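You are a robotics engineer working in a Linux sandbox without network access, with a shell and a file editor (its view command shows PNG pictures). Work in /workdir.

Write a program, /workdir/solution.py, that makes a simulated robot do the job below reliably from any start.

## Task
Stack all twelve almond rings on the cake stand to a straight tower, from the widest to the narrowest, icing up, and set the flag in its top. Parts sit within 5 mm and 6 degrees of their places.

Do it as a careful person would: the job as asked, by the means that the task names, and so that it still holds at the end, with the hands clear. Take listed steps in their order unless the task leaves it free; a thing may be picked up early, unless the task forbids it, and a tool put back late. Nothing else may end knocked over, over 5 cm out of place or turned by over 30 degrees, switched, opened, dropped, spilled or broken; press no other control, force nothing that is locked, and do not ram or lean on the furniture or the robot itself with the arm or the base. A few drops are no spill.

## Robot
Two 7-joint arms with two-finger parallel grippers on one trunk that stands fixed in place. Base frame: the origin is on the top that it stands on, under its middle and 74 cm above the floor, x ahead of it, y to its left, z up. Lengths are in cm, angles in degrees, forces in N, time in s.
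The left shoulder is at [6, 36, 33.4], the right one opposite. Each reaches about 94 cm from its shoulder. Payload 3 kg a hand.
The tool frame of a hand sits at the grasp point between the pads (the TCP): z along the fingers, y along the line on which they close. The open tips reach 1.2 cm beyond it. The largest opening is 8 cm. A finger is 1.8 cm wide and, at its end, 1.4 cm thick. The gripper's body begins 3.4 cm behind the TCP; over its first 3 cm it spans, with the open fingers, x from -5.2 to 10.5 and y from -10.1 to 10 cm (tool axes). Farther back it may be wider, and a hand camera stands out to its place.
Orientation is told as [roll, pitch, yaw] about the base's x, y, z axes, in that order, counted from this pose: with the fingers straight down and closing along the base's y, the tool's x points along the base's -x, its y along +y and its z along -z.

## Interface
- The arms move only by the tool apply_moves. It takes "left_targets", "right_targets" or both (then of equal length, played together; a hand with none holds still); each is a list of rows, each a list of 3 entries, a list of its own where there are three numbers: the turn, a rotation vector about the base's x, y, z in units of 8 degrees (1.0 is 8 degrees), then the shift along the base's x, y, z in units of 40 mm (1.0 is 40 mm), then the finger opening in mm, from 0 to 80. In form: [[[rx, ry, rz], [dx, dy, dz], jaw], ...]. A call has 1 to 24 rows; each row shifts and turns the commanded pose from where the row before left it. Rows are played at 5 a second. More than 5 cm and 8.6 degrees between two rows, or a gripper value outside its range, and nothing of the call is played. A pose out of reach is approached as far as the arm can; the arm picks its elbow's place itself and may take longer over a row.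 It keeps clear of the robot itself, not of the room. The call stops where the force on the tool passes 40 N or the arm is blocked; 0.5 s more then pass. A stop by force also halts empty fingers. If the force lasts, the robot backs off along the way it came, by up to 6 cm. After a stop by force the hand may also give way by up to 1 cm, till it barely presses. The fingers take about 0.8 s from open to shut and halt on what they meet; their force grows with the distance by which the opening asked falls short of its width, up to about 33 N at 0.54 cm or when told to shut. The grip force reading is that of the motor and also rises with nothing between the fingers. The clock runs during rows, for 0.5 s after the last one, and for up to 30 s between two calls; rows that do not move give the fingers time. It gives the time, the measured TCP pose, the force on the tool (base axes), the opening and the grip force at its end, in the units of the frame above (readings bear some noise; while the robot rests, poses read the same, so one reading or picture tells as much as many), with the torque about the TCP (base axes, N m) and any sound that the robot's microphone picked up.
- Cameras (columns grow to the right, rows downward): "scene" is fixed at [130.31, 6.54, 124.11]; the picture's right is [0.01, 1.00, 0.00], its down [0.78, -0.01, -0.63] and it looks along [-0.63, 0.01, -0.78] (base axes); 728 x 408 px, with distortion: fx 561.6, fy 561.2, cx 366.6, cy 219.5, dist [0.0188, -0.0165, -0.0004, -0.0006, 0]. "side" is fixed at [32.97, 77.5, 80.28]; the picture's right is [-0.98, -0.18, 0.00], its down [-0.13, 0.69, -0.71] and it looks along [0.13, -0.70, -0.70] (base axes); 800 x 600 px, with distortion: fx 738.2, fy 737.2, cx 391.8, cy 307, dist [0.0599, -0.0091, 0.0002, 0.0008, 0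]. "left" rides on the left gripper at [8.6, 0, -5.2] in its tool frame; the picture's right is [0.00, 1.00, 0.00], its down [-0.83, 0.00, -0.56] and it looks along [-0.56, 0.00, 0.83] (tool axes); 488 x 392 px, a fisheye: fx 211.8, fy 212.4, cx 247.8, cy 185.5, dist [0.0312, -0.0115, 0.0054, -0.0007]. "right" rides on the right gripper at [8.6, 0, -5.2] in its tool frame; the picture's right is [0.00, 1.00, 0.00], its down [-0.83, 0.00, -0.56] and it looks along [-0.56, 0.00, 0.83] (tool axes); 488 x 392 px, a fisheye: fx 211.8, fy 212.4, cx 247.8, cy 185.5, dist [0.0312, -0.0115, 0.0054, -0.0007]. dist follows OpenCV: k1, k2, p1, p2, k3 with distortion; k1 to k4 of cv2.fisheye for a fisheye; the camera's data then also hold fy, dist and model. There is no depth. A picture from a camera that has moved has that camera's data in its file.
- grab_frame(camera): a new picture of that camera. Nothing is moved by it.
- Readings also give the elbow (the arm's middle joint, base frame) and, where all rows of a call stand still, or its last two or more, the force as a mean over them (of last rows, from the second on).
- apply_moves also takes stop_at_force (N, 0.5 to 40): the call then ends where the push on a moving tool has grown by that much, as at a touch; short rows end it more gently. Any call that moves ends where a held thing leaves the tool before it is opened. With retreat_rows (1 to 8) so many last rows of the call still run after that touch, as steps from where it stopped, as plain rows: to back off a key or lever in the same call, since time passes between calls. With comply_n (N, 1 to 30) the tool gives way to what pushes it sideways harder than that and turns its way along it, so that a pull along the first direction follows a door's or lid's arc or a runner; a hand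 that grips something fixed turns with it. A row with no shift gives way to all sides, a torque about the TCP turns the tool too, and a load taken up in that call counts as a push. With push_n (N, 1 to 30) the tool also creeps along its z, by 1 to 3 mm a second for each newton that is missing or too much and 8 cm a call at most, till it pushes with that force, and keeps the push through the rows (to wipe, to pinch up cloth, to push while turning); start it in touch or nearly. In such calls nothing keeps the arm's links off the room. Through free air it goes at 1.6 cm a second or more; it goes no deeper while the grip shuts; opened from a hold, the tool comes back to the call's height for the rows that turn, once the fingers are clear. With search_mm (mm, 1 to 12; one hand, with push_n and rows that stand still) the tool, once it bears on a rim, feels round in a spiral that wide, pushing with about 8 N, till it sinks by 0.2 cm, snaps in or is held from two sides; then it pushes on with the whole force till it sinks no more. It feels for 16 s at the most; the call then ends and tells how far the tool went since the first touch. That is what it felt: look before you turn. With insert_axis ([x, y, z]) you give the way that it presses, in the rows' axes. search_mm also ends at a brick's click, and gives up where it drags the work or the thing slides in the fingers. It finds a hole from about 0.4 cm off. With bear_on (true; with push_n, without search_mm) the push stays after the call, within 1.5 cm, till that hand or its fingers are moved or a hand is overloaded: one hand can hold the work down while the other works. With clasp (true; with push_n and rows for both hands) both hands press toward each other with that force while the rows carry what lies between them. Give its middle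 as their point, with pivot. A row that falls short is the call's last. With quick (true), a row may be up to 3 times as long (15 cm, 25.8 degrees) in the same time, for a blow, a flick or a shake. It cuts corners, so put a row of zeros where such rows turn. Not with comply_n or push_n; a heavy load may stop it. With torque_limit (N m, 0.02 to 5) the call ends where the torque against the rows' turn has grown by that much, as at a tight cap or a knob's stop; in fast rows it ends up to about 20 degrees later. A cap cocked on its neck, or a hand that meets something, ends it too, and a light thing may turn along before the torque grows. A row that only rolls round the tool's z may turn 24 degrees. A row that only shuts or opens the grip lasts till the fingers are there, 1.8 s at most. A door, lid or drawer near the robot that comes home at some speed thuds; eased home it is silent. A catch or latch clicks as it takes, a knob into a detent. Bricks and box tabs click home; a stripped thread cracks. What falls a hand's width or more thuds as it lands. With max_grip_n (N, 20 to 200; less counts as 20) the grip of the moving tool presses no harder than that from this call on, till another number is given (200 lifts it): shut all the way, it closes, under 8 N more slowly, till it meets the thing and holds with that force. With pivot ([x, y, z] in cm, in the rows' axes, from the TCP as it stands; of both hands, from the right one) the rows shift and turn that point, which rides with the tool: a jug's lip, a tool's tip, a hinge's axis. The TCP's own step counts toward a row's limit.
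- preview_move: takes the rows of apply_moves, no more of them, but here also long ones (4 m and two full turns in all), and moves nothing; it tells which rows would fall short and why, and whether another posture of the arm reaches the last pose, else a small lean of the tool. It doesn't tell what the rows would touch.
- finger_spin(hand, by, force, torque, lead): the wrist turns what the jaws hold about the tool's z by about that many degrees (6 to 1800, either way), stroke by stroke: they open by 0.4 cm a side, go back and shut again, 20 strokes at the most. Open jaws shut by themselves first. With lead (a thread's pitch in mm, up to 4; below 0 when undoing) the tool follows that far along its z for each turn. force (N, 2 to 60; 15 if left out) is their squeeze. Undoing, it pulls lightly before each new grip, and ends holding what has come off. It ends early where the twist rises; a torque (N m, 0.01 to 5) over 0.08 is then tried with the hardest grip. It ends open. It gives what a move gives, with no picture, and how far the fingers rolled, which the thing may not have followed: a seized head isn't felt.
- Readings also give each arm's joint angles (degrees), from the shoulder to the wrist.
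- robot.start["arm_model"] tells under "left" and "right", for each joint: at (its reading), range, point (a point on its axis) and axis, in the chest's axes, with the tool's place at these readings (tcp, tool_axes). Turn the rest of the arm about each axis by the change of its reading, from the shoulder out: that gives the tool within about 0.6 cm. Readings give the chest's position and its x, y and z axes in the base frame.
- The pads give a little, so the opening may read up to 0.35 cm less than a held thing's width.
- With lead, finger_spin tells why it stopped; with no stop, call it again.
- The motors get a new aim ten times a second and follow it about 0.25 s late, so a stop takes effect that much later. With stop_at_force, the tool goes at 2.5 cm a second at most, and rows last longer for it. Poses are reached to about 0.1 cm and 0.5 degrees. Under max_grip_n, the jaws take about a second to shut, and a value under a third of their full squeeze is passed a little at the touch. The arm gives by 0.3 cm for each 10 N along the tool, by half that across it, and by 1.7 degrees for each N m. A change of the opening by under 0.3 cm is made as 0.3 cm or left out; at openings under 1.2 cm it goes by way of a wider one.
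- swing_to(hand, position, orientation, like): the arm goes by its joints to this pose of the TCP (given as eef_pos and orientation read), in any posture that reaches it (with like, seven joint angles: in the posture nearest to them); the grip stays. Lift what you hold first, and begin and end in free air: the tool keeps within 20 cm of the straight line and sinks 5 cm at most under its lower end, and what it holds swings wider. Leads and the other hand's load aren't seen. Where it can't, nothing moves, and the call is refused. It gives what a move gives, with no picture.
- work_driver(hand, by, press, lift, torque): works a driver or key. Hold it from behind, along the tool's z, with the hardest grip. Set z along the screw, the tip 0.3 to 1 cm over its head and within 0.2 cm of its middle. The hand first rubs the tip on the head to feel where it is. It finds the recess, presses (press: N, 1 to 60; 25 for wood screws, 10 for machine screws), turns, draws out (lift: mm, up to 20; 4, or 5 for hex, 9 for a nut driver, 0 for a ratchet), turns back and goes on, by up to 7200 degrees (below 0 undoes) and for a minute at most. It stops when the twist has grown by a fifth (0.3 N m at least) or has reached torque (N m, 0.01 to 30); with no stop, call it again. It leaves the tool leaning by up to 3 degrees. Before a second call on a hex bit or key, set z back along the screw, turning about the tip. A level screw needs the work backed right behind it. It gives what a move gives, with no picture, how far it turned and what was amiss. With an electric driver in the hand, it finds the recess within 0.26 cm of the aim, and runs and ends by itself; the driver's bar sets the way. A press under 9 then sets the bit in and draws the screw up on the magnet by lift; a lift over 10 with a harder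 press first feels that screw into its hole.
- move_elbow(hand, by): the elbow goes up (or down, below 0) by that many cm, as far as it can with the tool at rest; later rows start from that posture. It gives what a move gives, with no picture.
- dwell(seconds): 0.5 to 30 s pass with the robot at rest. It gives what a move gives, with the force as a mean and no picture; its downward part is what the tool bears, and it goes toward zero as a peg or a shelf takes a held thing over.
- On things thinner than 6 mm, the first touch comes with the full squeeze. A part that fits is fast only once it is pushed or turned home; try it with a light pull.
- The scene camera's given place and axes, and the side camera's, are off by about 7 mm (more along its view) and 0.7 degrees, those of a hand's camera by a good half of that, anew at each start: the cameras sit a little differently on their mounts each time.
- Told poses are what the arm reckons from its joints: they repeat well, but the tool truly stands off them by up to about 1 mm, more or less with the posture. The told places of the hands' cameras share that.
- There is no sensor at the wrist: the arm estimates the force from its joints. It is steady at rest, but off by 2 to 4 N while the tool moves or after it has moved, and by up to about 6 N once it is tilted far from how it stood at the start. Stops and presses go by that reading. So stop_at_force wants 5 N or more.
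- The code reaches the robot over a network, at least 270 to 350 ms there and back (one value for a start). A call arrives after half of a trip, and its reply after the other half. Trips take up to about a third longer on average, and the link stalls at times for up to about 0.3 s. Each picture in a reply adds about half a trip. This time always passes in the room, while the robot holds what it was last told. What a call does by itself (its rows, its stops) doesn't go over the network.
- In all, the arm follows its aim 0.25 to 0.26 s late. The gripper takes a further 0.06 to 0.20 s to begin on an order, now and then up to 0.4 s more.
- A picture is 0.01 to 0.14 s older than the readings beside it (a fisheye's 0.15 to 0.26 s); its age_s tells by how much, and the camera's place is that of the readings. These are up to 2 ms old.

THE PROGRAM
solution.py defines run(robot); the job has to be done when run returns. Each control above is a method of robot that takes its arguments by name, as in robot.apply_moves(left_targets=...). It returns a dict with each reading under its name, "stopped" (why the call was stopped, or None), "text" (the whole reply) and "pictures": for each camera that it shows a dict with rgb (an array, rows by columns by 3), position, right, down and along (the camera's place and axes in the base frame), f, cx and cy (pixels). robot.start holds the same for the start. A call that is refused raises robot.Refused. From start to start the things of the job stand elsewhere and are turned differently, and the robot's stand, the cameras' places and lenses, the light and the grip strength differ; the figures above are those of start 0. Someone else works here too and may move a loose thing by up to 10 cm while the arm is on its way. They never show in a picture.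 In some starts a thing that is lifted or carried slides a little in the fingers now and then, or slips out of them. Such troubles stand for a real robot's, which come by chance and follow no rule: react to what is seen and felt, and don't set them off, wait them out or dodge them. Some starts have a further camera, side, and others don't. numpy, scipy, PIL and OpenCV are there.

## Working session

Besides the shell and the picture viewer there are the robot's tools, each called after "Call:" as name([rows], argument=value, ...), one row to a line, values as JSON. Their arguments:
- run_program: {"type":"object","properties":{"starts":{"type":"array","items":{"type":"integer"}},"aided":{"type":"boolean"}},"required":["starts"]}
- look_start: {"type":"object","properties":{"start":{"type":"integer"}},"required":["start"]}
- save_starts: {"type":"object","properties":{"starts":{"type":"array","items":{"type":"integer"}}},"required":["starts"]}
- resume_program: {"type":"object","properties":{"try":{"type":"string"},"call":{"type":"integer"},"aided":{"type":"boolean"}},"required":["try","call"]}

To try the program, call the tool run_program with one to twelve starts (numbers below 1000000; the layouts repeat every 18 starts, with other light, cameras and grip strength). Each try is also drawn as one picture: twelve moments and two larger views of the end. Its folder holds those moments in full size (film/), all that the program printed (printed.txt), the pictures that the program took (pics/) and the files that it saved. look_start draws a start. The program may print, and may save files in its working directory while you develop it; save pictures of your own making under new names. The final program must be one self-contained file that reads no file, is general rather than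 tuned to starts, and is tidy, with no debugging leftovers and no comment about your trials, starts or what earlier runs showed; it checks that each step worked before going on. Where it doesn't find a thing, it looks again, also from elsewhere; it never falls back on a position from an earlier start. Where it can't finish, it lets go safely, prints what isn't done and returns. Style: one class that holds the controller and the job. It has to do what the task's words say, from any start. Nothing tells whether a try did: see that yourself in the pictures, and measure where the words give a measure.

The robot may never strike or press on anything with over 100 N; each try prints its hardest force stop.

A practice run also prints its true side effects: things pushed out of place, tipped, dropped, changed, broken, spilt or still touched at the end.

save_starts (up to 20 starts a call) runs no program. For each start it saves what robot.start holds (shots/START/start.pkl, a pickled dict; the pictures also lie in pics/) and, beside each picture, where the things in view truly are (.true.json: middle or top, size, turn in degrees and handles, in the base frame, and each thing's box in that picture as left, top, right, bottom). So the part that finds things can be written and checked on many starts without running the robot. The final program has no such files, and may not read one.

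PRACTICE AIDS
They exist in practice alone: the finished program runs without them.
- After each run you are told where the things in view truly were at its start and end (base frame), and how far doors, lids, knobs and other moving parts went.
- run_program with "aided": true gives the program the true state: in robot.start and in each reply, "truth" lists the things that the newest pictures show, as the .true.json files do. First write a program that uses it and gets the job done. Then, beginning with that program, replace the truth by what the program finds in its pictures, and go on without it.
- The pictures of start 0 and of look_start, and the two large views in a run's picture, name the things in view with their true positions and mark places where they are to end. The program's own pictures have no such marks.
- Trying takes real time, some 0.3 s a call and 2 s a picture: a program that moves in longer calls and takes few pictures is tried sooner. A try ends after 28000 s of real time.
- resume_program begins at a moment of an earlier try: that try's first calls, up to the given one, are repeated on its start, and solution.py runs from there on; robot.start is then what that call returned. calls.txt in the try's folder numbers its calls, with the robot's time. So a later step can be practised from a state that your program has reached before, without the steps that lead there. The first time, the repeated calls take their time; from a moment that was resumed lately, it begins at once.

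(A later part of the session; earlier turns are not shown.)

```bash
cd /workdir/dev; ls; cat mk.sh; wc -l p1_vision.py p2_job.py p3_dev.py; cat p1_vision.py
```

```text
base.py
e10.py
e11.py
e12.py
e13.py
e14.py
e15.py
e16.py
e17.py
e18.py
e19.py
e20.py
e21.py
e22.py
e23.py
e24.py
e25.py
e26.py
e27.py
e28.py
e29.py
e30.py
e31.py
e32.py
e9.py
errs.py
flip.py
full.py
geo.py
inject.py
inject2.py
mk.sh
p1_old.py
p1_v2.py
p1_v3.py
p1_v4.py
p1_v5.py
p1_vision.py
p2_job.py
p2_old.py
p2_v2.py
p2_v3.py
p2_v4.py
p2_v5.py
p3_dev.py
plan.py
restore.py
show.py
summ.py
t1.py
t10.py
t11.py
t12.py
t13.py
t14.py
t15.py
t16.py
t17.py
t18.py
t19.py
t2.py
t20.py
t21.py
t22.py
t23.py
t24.py
t25.py
t26.py
t27.py
t28.py
t29.py
t3.py
t30.py
t4.py
t40.py
t41.py
t42.py
t43.py
t44.py
t5.py
t50.py
t51.py
t52.pkl
t52.py
t53.py
t54.py
t55.py
t56.py
t57.py
t58.py
t59.py
t6.py
t60.py
t61.py
t62.py
t63.py
t64.py
t65.py
t66.py
t7.py
t8.py
t9.py
x3.npy
#!/bin/bash
cd /workdir/dev
if [ "$1" = final ]; then cat p1_vision.py p2_job.py > ../solution.py; else cat p1_vision.py p2_job.py p3_dev.py $1 > ../solution.py; fi
python3 -c "import ast;ast.parse(open('/workdir/solution.py').read())" && wc -l ../solution.py
  624 p1_vision.py
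  912 p2_job.py
   67 p3_dev.py
 1603 total
"""Stacks twelve almond rings on the cake stand and sets the flag in the top.

All things are measured with a hand camera: a ring by its zigzag of icing, the
stand by its two blue circles, the flag by its marzipan foot and its cross.
Lengths are in cm and angles in degrees; a pose is a 4 x 4 matrix in the base frame.
"""
from contextlib import suppress
from functools import lru_cache
from itertools import cycle, product
from types import SimpleNamespace

import cv2
import numpy as np
from scipy.ndimage import maximum_filter1d
from scipy.spatial import ConvexHull
from scipy.spatial.distance import cdist
from scipy.spatial.transform import Rotation

# Rings. The frame of a ring lies in its middle, with z toward the icing.
DIAMETERS = [round(14.0 - 0.8 * k, 1) for k in range(12)]
RING_HEIGHT = 1.3
WALL = 1.6
TRAY_FLOOR = 0.4
ICING_PITCH = 1.85
# Half a tooth of icing, from its inner tip outward: radius from the ring's edge, and height.
ICING_RADIUS = [-1.07, -0.975, -0.62, -0.235, 0.0, 0.02, 0.0]
ICING_HEIGHT = [0.655, 0.655, 0.655, 0.54, 0.23, -0.2, -0.35]
TOOTH_SAMPLES = 12
PLAIN_EDGE_INSET = 0.1
PLAIN_EDGE_HEIGHT = -0.55
FLIP = np.diag([1.0, -1.0, -1.0, 1.0])

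# Cake stand. Its frame lies in the middle of its top.
STAND_RADIUS = 9.5
STAND_TOP = 3.4
STAND_CIRCLES = (7.41, 9.01)
STAND = "stand"

# Flag. Its frame lies in the middle of the marzipan, with z up the stick and x along the cloth.
MARZIPAN_RADIUS = 1.56
MARZIPAN_HALF_HEIGHT = 1.1
MARZIPAN_ROUNDING = 0.62
PEG_TIP = 1.57
PEG_SINKS = 1.0
STICK_TOP = 6.03
STICK_WIDTH = 0.25
CLOTH_X = (0.15, 4.9)
CLOTH_Z = (2.8, 5.75)
FLAG_HEIGHT = TRAY_FLOOR + PEG_TIP
FLAG = "flag"

# Hand, in the tool frame.
TOOL_DOWN = np.diag([-1.0, 1.0, -1.0])
FINGER_TIP = 1.2
FINGER_HALF_WIDTH = 0.9
FINGER_THICKNESS = 1.4
PALM = -3.4
CAMERA = np.array([8.6, 0.0, -5.2])
CAMERA_AXIS = np.array([-0.56, 0.0, 0.83])
SIDES = ("left", "right")

# Handling.
WIDEST_HELD_OUTSIDE = 7.6
GRIP_FORCE = 12.0
GRIP_RANGE = (5.0, 18.0)
PINCH_FORCE = 1.6
PINCH_STROKE = 2.35
PAD_STIFFNESS = 60.0
TIP_ROOM = 0.2
HOVER = 1.5
OVERLOOK = 9.0
SIDE_ROOM = 2.5
LOAD_ROOM = 1.0
HEAD_ROOM = 1.3
MEETING_POINT = np.array([55.0, 0.0, 36.0])
DETOURS = (0, -3, 3, -6, 6, -9, 9, -12, 12, -15, 15)
MOST_TRIES = 8
# How far a part may be seen off its place: sideways, in height and in tilt.
RING_TOLERANCES = (0.35, 0.7, 4.0)
FLAG_TOLERANCES = (0.5, 0.7, 4.0)

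# Scores from which a thing counts as seen.
RING_CLEAR = 0.85
RING_SEEN = 0.7
RING_FOLLOWED = 0.62
STAND_SEEN = 0.7
STAND_FOLLOWED = 0.5
CLOTH_SEEN = 0.3

MAP_CELL = 0.125
UP = np.array([0.0, 0.0, 1.0])


# ---------------------------------------------------------------- geometry

def turn(vector):
    """Rotation matrix of a rotation vector in degrees."""
    return Rotation.from_rotvec(vector, degrees=True).as_matrix()


def turn_between(start, end):
    """Rotation vector in degrees that takes one rotation matrix to another."""
    return Rotation.from_matrix(end @ start.T).as_rotvec(degrees=True)


def frame(position=(0, 0, 0), rotation=np.eye(3)):
    pose = np.eye(4)
    pose[:3, :3], pose[:3, 3] = rotation, position
    return pose


def shifted(pose, shift):
    return frame(pose[:3, 3] + shift, pose[:3, :3])


def backed(pose, distance):
    """A tool pose drawn back along its fingers."""
    return pose @ frame(-UP * distance)


def tipped(pose, angles):
    """The pose tipped by each of these angles, toward all sides."""
    return [pose @ frame(rotation=turn(heading(direction) * angle))
            for angle in angles for direction in np.arange(0, 360, 600 / max(angle, 1))]


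def placed(pose, points):
    return points @ pose[:3, :3].T + pose[:3, 3]


def heading(angle):
    """Level unit vectors at these angles from the x axis."""
    angle = np.radians(angle)
    return np.stack([np.cos(angle), np.sin(angle), np.zeros_like(angle)], -1)


def bearing(vector):
    return np.degrees(np.arctan2(vector[1], vector[0]))


def wrapped(angle):
    return (angle + 180) % 360 - 180


def unit(vectors):
    return vectors / (np.linalg.norm(vectors, axis=-1, keepdims=True) + 1e-12)


def tilt_of(pose):
    return np.degrees(np.arccos(np.clip(pose[2, 2], -1, 1)))


def upside_down(pose):
    return pose[2, 2] < 0


def levelled(pose):
    """The pose with its z axis turned upright by the shortest way."""
    return frame(pose[:3, 3], turn(unit(np.cross(pose[:3, 2], UP)) * tilt_of(pose)) @ pose[:3, :3])


def level_distance(a, b):
    return np.linalg.norm(a[:2, 3] - b[:2, 3])


def alike(a, b, distance, angle):
    """Whether two poses are within a distance and an angle of each other."""
    return np.linalg.norm(a[:3, 3] - b[:3, 3]) < distance and np.linalg.norm(turn_between(a[:3, :3], b[:3, :3])) < angle


def grid(*values):
    return np.array(list(product(*values)), float)


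# ---------------------------------------------------------------- pictures

def blurred(image, sigma):
    return cv2.GaussianBlur(image, (0, 0), sigma)


def make_view(picture, tool, opening):
    """A hand camera's picture with maps of its white lines on brown, blue lines on white, edges and colours."""
    red, green, blue = (picture["rgb"][..., k].astype(np.float32) for k in range(3))
    disc = cv2.getStructuringElement(cv2.MORPH_ELLIPSE, (9, 9))
    light = blurred(red, 3) + 15
    warmth = cv2.morphologyEx(blurred((red - blue) / (red + 10), 0.7), cv2.MORPH_CLOSE, disc)
    brown = np.clip(0.5 + warmth / 0.1, 0, 1)
    white = np.clip((0.45 - warmth) / 0.15, 0, 1)
    fine_red, fine_blue = (blurred(channel, 0.8) - blurred(channel, 2) for channel in (red, blue))
    icing = 3.6 * brown * (fine_blue - np.clip(1 - blurred(warmth, 2), 0.4, 1) * fine_red) / light
    circles = 2 * white * (blurred(red, 2.5) - blurred(red, 1)) / light
    red, green, blue = (blurred(channel, 0.7) for channel in (red, green, blue))
    slope = sum(np.hypot(*np.gradient(image)) for image in (np.log(red + 15), 2 * (red - blue) / (red + 10)))
    total = red + green + blue + 20
    rosiness = red + blue - 2 * green
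    pink = (rosiness > np.maximum(0.11 * total, 16)) & (blue - green > -0.05 * total) & (red > blue)
    pink &= rosiness > 0.5 * cv2.dilate(rosiness * pink, np.ones((7, 7)))
    view = SimpleNamespace(
        told_centre=np.array(picture["position"], float),
        told_axes=np.array([picture["right"], picture["down"], picture["along"]], float),
        focal=np.array([picture["f"], picture["fy"]]), middle=np.array([picture["cx"], picture["cy"]]),
        distortion=np.array(picture["dist"], float), size=np.array(red.shape[::-1]), tool=tool, opening=opening,
        icing=icing, circles=circles, edges=0.25 * slope / (slope + 0.12), red=red,
        pink=cv2.morphologyEx(pink.astype(np.uint8), cv2.MORPH_OPEN, np.ones((3, 3))),
        blue=np.clip(((blue - red) / total + 0.02) / 0.14, 0, 1),
        yellow=np.clip((2 * green - red - blue) / total / 0.1, 0, 1))
    return mounted(view, np.zeros(6))


def mounted(view, mount):
    """Corrects a view for how the camera sits on its mount (a turn and a shift in its own axes)."""
    view.centre = view.told_centre + mount[3:] @ view.told_axes
    view.axes = turn(mount[:3]).T @ view.told_axes
    return view


def project(view, points):
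    local = (points - view.centre) @ view.axes.T
    off_axis = np.hypot(local[..., 0], local[..., 1]) + 1e-9
    angle = np.minimum(np.arctan2(off_axis, local[..., 2]), 1.6)
    bent = angle * np.polyval(np.r_[view.distortion[::-1], 1], angle ** 2)
    return local[..., :2] * (bent / off_axis)[..., None] * view.focal + view.middle


def ray(view, pixel):
    plane = (np.asarray(pixel, float) - view.middle) / view.focal
    bent = angle = np.linalg.norm(plane)
    for _ in range(6):
        angle = bent / np.polyval(np.r_[view.distortion[::-1], 1], angle ** 2)
    return np.r_[unit(plane) * np.sin(angle), np.cos(angle)] @ view.axes


def lookup(image, pixels):
    """Interpolated values of an image at a two-dimensional array of pixels."""
    return cv2.remap(image, pixels.astype(np.float32), None, cv2.INTER_LINEAR)


def in_picture(view, pixels, border=4):
    inside = ((pixels >= border) & (pixels < view.size - border)).all(-1)
    return inside & (np.linalg.norm(pixels - view.middle, axis=-1) < 0.485 * view.size[0] - border)


def in_sight(view, points, screens=()):
    """Which points show in the picture, hidden neither by the hand nor by the (diameter, pose) rings."""
    seen = in_picture(view, project(view, points))
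    to_tool = np.linalg.inv(view.tool)
    eye = placed(to_tool, view.centre)
    sight = placed(to_tool, points) - eye + 1e-9
    half = view.opening / 2
    boxes = [((-6, -10.5, -15), (2.4, 10.5, PALM + 0.2))]
    for side in (-1, 1):
        boxes.append(((-1, side * (half - 0.05), -1.2), (1, side * (half + 1.55), 1.3)))
        boxes.append(((-1.2, side * (half + 0.5), PALM), (1.2, side * (half + 2.9), -0.6)))
    for box in boxes:
        cuts = (np.array(box)[:, None] - eye) / sight
        enter, leave = cuts.min(0).max(-1), cuts.max(0).min(-1)
        seen &= (enter > leave) | (enter > 1) | (leave < 0)
    for diameter, pose in screens:
        to_ring = np.linalg.inv(pose)
        eye = placed(to_ring, view.centre)
        sight = placed(to_ring, points) - eye
        for height in (-0.45, 0.0, 0.5):
            share = (height - eye[2]) / (sight[:, 2] + 1e-9)
            radius = np.linalg.norm(eye[:2] + share[:, None] * sight[:, :2], axis=1)
            seen &= (share < 0) | (share > 1) | (abs(radius - (diameter - WALL) / 2) > WALL / 2 + 0.05)
    return seen


def plane_map(view, image, plane, half_span):
    """The image as it looks on a square of the plane's x and y; nil where that is out of the picture."""
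    steps = np.arange(-round(half_span / MAP_CELL), round(half_span / MAP_CELL) + 1) * MAP_CELL
    x, y = np.meshgrid(steps, steps)
    pixels = project(view, placed(plane, np.stack([x, y, np.zeros_like(x)], -1)))
    return lookup(image, pixels) * in_picture(view, pixels), steps


# ---------------------------------------------------------------- line patterns: icing and circles

def teeth_of(diameter):
    return round(np.pi * diameter / ICING_PITCH)


@lru_cache(None)
def icing_pattern(diameter):
    """Points along a ring's icing, with the points halfway between its lines as 'blank'."""
    teeth = teeth_of(diameter)
    knots = np.linspace(0, 0.5, len(ICING_RADIUS))

    def curve(phase):
        fold = abs(phase % 1 - 0.5)
        radius = diameter / 2 + np.interp(fold, knots, ICING_RADIUS)
        return radius[:, None] * heading(phase * 360 / teeth) + np.interp(fold, knots, ICING_HEIGHT)[:, None] * UP

    phase = (np.arange(teeth * TOOTH_SAMPLES) + 0.5) / TOOTH_SAMPLES
    points = curve(phase)
    outward = heading(phase * 360 / teeth)
    normals = unit(points - outward * (diameter - WALL) / 2 + points[:, 2:] * UP)
    gap = np.where(abs(phase % 1 - 0.5) < 0.25, np.round(phase), np.floor(phase) + 0.5)
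    blank = np.linalg.norm(points[:, :2], axis=1)[:, None] * heading(gap * 360 / teeth) + points[:, 2:] * UP
    return SimpleNamespace(image="icing", points=points, tangents=unit(curve(phase + 0.01) - points),
                           normals=normals, blank=blank, group=np.floor(phase).astype(int))


@lru_cache(None)
def circle_pattern(image, radii, height):
    """Points on two circles, with the circle between them as 'blank'. They face down if their height is below nil."""
    angles = np.tile(np.arange(0.0, 360, 3), 2)
    points = np.repeat(radii, len(angles) // 2)[:, None] * heading(angles) + height * UP
    return SimpleNamespace(image=image, points=points, tangents=heading(angles + 90), radii=radii, height=height,
                           normals=np.tile(-UP if height < 0 else UP, (len(angles), 1)),
                           blank=np.mean(radii) * heading(angles) + height * UP, group=(angles // 15).astype(int))


def stand_pattern():
    return circle_pattern("circles", STAND_CIRCLES, 0.0)


def plain_pattern(diameter):
    return circle_pattern("edges", (diameter / 2 - WALL, diameter / 2 - PLAIN_EDGE_INSET), PLAIN_EDGE_HEIGHT)


def shows_icing(view, pose):
    return (view.centre - pose[:3, 3]) @ pose[:3, 2] > 0


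def facing(view, pattern, pose, screens):
    points = placed(pose, pattern.points)
    toward = (unit(view.centre - points) * (pattern.normals @ pose[:3, :3].T)).sum(1)
    return np.flatnonzero((toward > 0.25) & in_sight(view, points, screens))


def trace(view, pattern, pose, reach, screens=()):
    """Looks across the pattern's lines for their crests: the points that found one, its pixel and direction."""
    index = facing(view, pattern, pose, screens)
    if not len(index):
        return np.zeros((0, 3)), np.zeros((0, 2)), np.zeros((0, 2))
    points = placed(pose, pattern.points[index])
    pixels = project(view, points)
    across = unit(project(view, points + 0.02 * pattern.tangents[index] @ pose[:3, :3].T) - pixels)[:, ::-1] * [1, -1]
    offsets = np.arange(-reach, reach + 0.1, 0.5)
    profile = lookup(getattr(view, pattern.image), pixels[:, None] + offsets[:, None] * across[:, None])
    crest = np.argmax(profile * (1 - 0.3 * (offsets / reach) ** 2), 1).clip(1, len(offsets) - 2)
    before, top, after = (profile[np.arange(len(index)), crest + k] for k in (-1, 0, 1))
    bend = np.maximum(2 * top - before - after, 1e-6)
    found = (top > 0.07) & (abs(after - before) < 3 * bend)
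    pixels += (offsets[crest] + 0.25 * (after - before) / bend)[:, None] * across
    return pattern.points[index][found], pixels[found], across[found]


def misfit(view, points, pixels, across):
    """Distances in pixels of points from their crests, and how they change as the points move."""
    now = project(view, points)
    slopes = [((project(view, points + 1e-3 * axis) - now) * across).sum(1) * 1e3 for axis in np.eye(3)]
    return ((now - pixels) * across).sum(1), np.stack(slopes, 1)


def motion_slopes(slopes, levers, rotation):
    """Slopes for a turn in degrees and a shift, both in the axes of the given rotation."""
    return np.hstack([np.radians(np.cross(levers, slopes)) @ rotation, slopes @ rotation])


def robust_step(errors, slopes, drift, spread, scale):
    """Least-squares step that discounts stray errors and keeps the drift within its spread."""
    step = np.zeros(len(spread))
    stiffness = (0.7 / np.asarray(spread)) ** 2
    for _ in range(4):
        weighted = slopes.T / (1 + ((errors + slopes @ step) / scale) ** 2)
        step = -np.linalg.solve(weighted @ slopes + np.diag(stiffness), weighted @ errors + stiffness * drift)
    return step


def fit_pose(view, pattern, guess, spread, screens=()):
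    """Moves a pose till the pattern's lines lie on their crests in the picture."""
    pose = guess
    for reach in (4, 3, 2, 1.5, 1.5):
        local, pixels, across = trace(view, pattern, pose, reach, screens)
        if len(local) < 12:
            break
        points = placed(pose, local)
        errors, slopes = misfit(view, points, pixels, across)
        moved = np.linalg.inv(guess) @ pose
        drift = np.r_[turn_between(np.eye(3), moved[:3, :3]), moved[:3, 3]]
        step = robust_step(errors, motion_slopes(slopes, points - pose[:3, 3], pose[:3, :3]), drift, spread, reach / 3)
        pose = pose @ frame(step[3:], turn(step[:3]))
    return pose


def match(view, pattern, pose, screens=(), least_shown=0.2):
    """The share of the pattern's lines that stands out, from -1 to 1; nil where too little of it is in sight."""
    index = facing(view, pattern, pose, screens)
    groups = np.bincount(pattern.group[index], minlength=pattern.group.max() + 1) >= 4
    if groups.sum() < max(3, least_shown * len(groups)):
        return 0.0
    pixels = project(view, placed(pose, np.stack([pattern.points[index], pattern.blank[index]])))
    line, blank = lookup(getattr(view, pattern.image), pixels)
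    return float(np.clip((line - blank) / 0.04, -1, 1).mean())


def closeness(view, pattern, pose, screens=()):
    """The share of the pattern's points in sight that lie right on a crest."""
    local, pixels, across = trace(view, pattern, pose, 2, screens)
    points = placed(pose, local)
    errors = ((project(view, points) - pixels) * across).sum(1)
    close = abs(errors) < 0.5 + 0.03 * view.focal[0] / np.linalg.norm(points - view.centre, axis=1)
    return close.sum() / max(len(facing(view, pattern, pose, screens)), 1)


def peaks(response, steps, count, border):
    """The strongest local maxima of a map that keep a distance from its border, as (size, x, y, value)."""
    within = abs(steps) <= steps[-1] - border
    size = (abs(response) * within * within[:, None]).astype(np.float32)
    rows, columns = np.nonzero((size >= cv2.dilate(size, np.ones((9, 9)))) & (size > 0))
    order = np.argsort(-size[rows, columns])[:count]
    return [(size[r, c], steps[c], steps[r], response[r, c]) for r, c in zip(rows[order], columns[order])]


def polar_cells(radius):
    steps = np.arange(-round(radius / MAP_CELL), round(radius / MAP_CELL) + 1) * MAP_CELL
    return np.hypot(steps, steps[:, None]), np.arctan2(steps[:, None], steps)


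def correlate(image, kernel):
    kernel = (kernel / abs(kernel).sum()).astype(np.float32)
    return cv2.filter2D(image.astype(np.float32), -1, kernel, borderType=cv2.BORDER_CONSTANT)


def ring_guesses(icing_map, steps, plane, diameter, count):
    """Poses on a plane where the icing has this ring's number of teeth, as (strength, pose)."""
    teeth = teeth_of(diameter)
    radius, angle = polar_cells(diameter / 2)
    inward = radius - diameter / 2
    weight = np.cos(np.interp(inward, ICING_RADIUS[:5], np.arange(5) * np.pi / 6)) * (inward > -1.2) * (inward < -0.1)
    response = (correlate(icing_map, weight * np.cos(teeth * angle))
                + 1j * correlate(icing_map, weight * np.sin(teeth * angle)))
    return [(size, plane @ frame((x, y, -ICING_HEIGHT[0]), turn(UP * np.angle(-value, deg=True) / teeth)))
            for size, x, y, value in peaks(response, steps, count, diameter / 2)]


def circle_guesses(view, pattern, pose, span, count):
    """Poses within a span of a pose, in its plane, where a pattern of two circles shows, as (strength, pose)."""
    border = max(pattern.radii) + 0.5
    radius, _ = polar_cells(border)
    lines, gap = (sum(np.exp(-((radius - r) / 0.2) ** 2) for r in radii)
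                  for radii in (pattern.radii, [np.mean(pattern.radii)]))
    line_map, steps = plane_map(view, getattr(view, pattern.image), pose @ frame(UP * pattern.height), span + border)
    response = np.maximum(correlate(line_map, (lines - 2 * gap) / np.maximum(radius, 0.5)), 0)
    return [(size, pose @ frame((x, y, 0))) for size, x, y, _ in peaks(response, steps, count, border)]


def fit_ring(view, diameter, guess, screens=(), least_shown=0.2):
    """How well a ring matches near a guess, by its icing or by the edges of its plain side, and its pose."""
    pattern = icing_pattern(diameter) if shows_icing(view, guess) else plain_pattern(diameter)
    pose = fit_pose(view, pattern, guess, (15, 15, 20, 2, 2, 1), screens)
    score = match(view, pattern, pose, screens, least_shown)
    return (score + closeness(view, pattern, pose, screens)) / 2 if score > 0 else 0.0, pose


def refit_ring(view, diameter, guess, screens=(), least_shown=0.2):
    """Like fit_ring, but starts again from nudged poses while the match is poor."""
    best = fit_ring(view, diameter, guess, screens, least_shown)
    for nudge in np.random.default_rng(0).normal(size=(24, 6)):
        if best[0] > RING_CLEAR:
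            break
        nudged = best[1] @ frame(0.12 * nudge[:3], turn(1.5 * nudge[3:]))
        best = max(best, fit_ring(view, diameter, nudged, screens, least_shown), key=lambda fit: fit[0])
    return best


def best_ring_fit(view, diameter, guesses, screens=(), least_shown=0.2):
    """The best score and pose that a ring has near any of these guesses."""
    fits = sorted((fit_ring(view, diameter, pose, screens, least_shown) for pose in guesses), key=lambda fit: -fit[0])
    fits = [refit_ring(view, diameter, pose, screens, least_shown) for _, pose in fits[:3]]
    return max(fits, key=lambda fit: fit[0], default=(0.0, frame()))


def follow_ring(view, diameter, expected, others, screens=()):
    """The score and pose of a ring near where it is expected or, if it isn't clearly there, near the other poses."""
    fit = refit_ring(view, diameter, expected, screens)
    if fit[0] > RING_CLEAR:
        return fit
    return max(fit, best_ring_fit(view, diameter, others, screens), key=lambda fit: fit[0])


def find_ring(view, diameter, around, span, screens=(), least_shown=0.2):
    """Searches for a ring within a span of each of the given poses, in their planes."""
    guesses = []
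    for pose in around:
        if shows_icing(view, pose):
            plane = pose @ frame(UP * ICING_HEIGHT[0])
            guesses += ring_guesses(*plane_map(view, view.icing, plane, diameter / 2 + span), plane, diameter, 2)
        else:
            guesses += circle_guesses(view, plain_pattern(diameter), pose, span, 2)
    guesses.sort(key=lambda guess: -guess[0])
    return best_ring_fit(view, diameter, [pose for _, pose in guesses[:30]], screens, least_shown)


def resting_poses(diameter, near, floor):
    """Poses in which a ring can rest on a floor near a point, level or leaning on something."""
    return [shifted(pose, (x, y, floor + RING_HEIGHT / 2 + diameter / 2 * np.sin(np.radians(tilt_of(pose)))))
            for x, y in grid((-7, 0, 7), (-7, 0, 7)) for pose in tipped(frame((*near[:2], 0)), (0, 12, 24, 36, 48))]


def fit_stand(view, guess, screens=(), height_spread=0.005):
    pose = fit_pose(view, stand_pattern(), guess, (0.001, 0.001, 0.001, 2, 2, height_spread), screens)
    return match(view, stand_pattern(), pose, screens), pose


def find_stand(view, middle, span, screens=()):
    """Searches for the stand at three heights, since a camera that isn't yet checked sees it too high or low."""
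    fits = [fit_stand(view, guess, screens, height_spread=1) for height in (0, -0.8, 0.8)
            for _, guess in circle_guesses(view, stand_pattern(), frame((*middle[:2], STAND_TOP + height)), span, 3)]
    return max(fits, key=lambda fit: fit[0], default=(0.0, None))


def fit_mount(stand, sightings):
    """The camera's mount and the stand's pose that make (view, traced circles) sightings agree, and the error left."""
    mount, spread = np.zeros(6), np.array([1, 1, 1, 0.7, 0.7, 0.7, 3, 3, 0.001, 2, 2, 1])
    for scale in (6, 3, 1, 0.6, 0.5, 0.5):
        errors, slopes = [], []
        for view, (local, pixels, across) in sightings:
            points = placed(stand, local)
            error, slope = misfit(mounted(view, mount), points, pixels, across)
            errors.append(error)
            slopes.append(np.hstack([-motion_slopes(slope, points - view.centre, view.told_axes.T),
                                     motion_slopes(slope, points - stand[:3, 3], stand[:3, :3])]))
        errors = np.concatenate(errors)
        step = robust_step(errors, np.vstack(slopes), np.r_[mount, np.zeros(6)], spread, scale)
        mount, stand = mount + step[:6], stand @ frame(step[9:], turn(step[6:9]))
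    return mount, stand, float(np.median(abs(errors)))


# ---------------------------------------------------------------- the flag

OUTLINE_DIRECTIONS = heading(np.arange(0.0, 360, 15))[:, :2]
UPRIGHT = turn(np.arange(0.0, 360, 5)[:, None] * UP)


@lru_cache(None)
def marzipan_surface():
    arc = heading(np.arange(-90.0, 91, 15) + 1e-6)
    radius = MARZIPAN_RADIUS - MARZIPAN_ROUNDING * (1 - arc[:, 0])
    height = np.sign(arc[:, 1]) * (MARZIPAN_HALF_HEIGHT - MARZIPAN_ROUNDING) + MARZIPAN_ROUNDING * arc[:, 1]
    return (radius[:, None, None] * heading(np.arange(0.0, 360, 10)) + height[:, None, None] * UP).reshape(-1, 3)


def pink_blobs(view):
    """Roundish pink patches that lie wholly in the picture, as (rough middle in space, outline).

    An outline tells how far the patch reaches in each direction. It is NaN where the cloth may hide the edge.
    """
    count, labels = cv2.connectedComponents(cv2.dilate(view.pink, np.ones((11, 11))))
    near_cloth = cv2.dilate(np.maximum(view.blue, view.yellow), np.ones((7, 7))) > 0.8
    blobs = []
    for patch in range(1, count):
        pixels = np.argwhere(labels * view.pink == patch)[:, ::-1]
        if len(pixels) < 60 or not in_picture(view, pixels, 2).all():
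            continue
        reach = pixels @ OUTLINE_DIRECTIONS.T
        outline = reach.max(0) + 0.3
        widths = outline[:12] + outline[12:]
        middle = OUTLINE_DIRECTIONS.T @ outline / 12
        rims = [ray(view, middle + direction * widths[k % 12] / 2) for k, direction in enumerate(OUTLINE_DIRECTIONS)]
        sine = np.percentile(np.linalg.norm(np.cross(rims, ray(view, middle)), axis=1), 75)
        columns, rows = pixels[reach.argmax(0)].T
        outline[near_cloth[rows, columns]] = np.nan
        if widths.min() > 0.45 * widths.max() and len(pixels) > 0.5 * widths.mean() ** 2 and np.isnan(outline).sum() < 16:
            blobs.append((view.centre + ray(view, middle) * MARZIPAN_RADIUS / sine, outline))
    return blobs


def fit_marzipan(outlines, guess, spread):
    """Shifts the flag's pose till the marzipan has these (view, outline); also gives the error in pixels."""
    def errors_at(pose):
        points = placed(pose, marzipan_surface())
        errors = np.concatenate([(project(view, points) @ OUTLINE_DIRECTIONS.T).max(0) - outline
                                 for view, outline in outlines])
        return errors[np.isfinite(errors)]

    pose = guess
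    for scale in (8, 3, 1, 0.7, 0.7):
        errors = errors_at(pose)
        slopes = np.stack([(errors_at(shifted(pose, 0.01 * axis)) - errors) / 0.01 for axis in np.eye(3)], 1)
        pose = shifted(pose, robust_step(errors, slopes, pose[:3, 3] - guess[:3, 3], spread, scale))
    return pose, float(np.median(abs(errors_at(pose))))


@lru_cache(None)
def cloth_points(count):
    """About this many points on the blue fields of the cloth, on its yellow cross and just outside it."""
    shares = np.random.default_rng(0).uniform((-0.12, -0.2), (1.12, 1.2), (count, 2))
    points = np.insert((CLOTH_X[0], CLOTH_Z[0]) + shares * np.ptp((CLOTH_X, CLOTH_Z), axis=1), 1, 0, axis=1)
    inside = (abs(shares - 0.5) < 0.5).all(1)
    cross = inside & (abs(shares - (6 / 16, 5 / 10)) < (1 / 16, 1 / 10)).any(1)
    return points[inside & ~cross], points[cross], points[~inside]


def cloth_scores(views, position, rotations, count):
    """How like the flag's cloth the pictures look for each of these rotations, from about 0 to 1."""
    scores = np.zeros(len(rotations))
    for view in views:
        fields, cross, outside = (project(view, position + points @ rotations.transpose(0, 2, 1))
                                  for points in cloth_points(count))
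        scores += (lookup(view.blue, fields).mean(1) + 0.5 * lookup(view.yellow - view.blue, cross).mean(1)
                   - 0.7 * lookup(view.blue, outside).mean(1))
    return scores / (1.5 * len(views))


def fit_cloth(views, position, rotations):
    """The flag's pose about its marzipan, searched for near these rotations, and its score."""
    scores = cloth_scores(views, position, rotations, 60)
    for step, kept, count in ((5, 40, 100), (2.5, 20, 200), (1.2, 8, 600), (0.6, 4, 1500), (0.6, 2, 1500)):
        nudges = turn(grid(*[(-step, 0, step)] * 3))
        rotations = (nudges[:, None] @ rotations[np.argsort(-scores)[:kept]]).reshape(-1, 3, 3)
        scores = cloth_scores(views, position, rotations, count)
    return frame(position, rotations[np.argmax(scores)]), float(scores.max())


def fit_flag(outlines, middle):
    """The flag's pose from (view, outline) of its marzipan, the cloth's score, and the outlines' error."""
    views = [view for view, _ in outlines]
    pose, _ = fit_marzipan(outlines, frame(middle), (9, 9, 9))
    pose, _ = fit_cloth(views, pose[:3, 3], np.vstack([UPRIGHT, Rotation.random(12000, random_state=0).as_matrix()]))
    pose, error = fit_marzipan(outlines, pose, (9, 9, 9))
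    return *fit_cloth(views, pose[:3, 3], pose[None, :3, :3]), error
```

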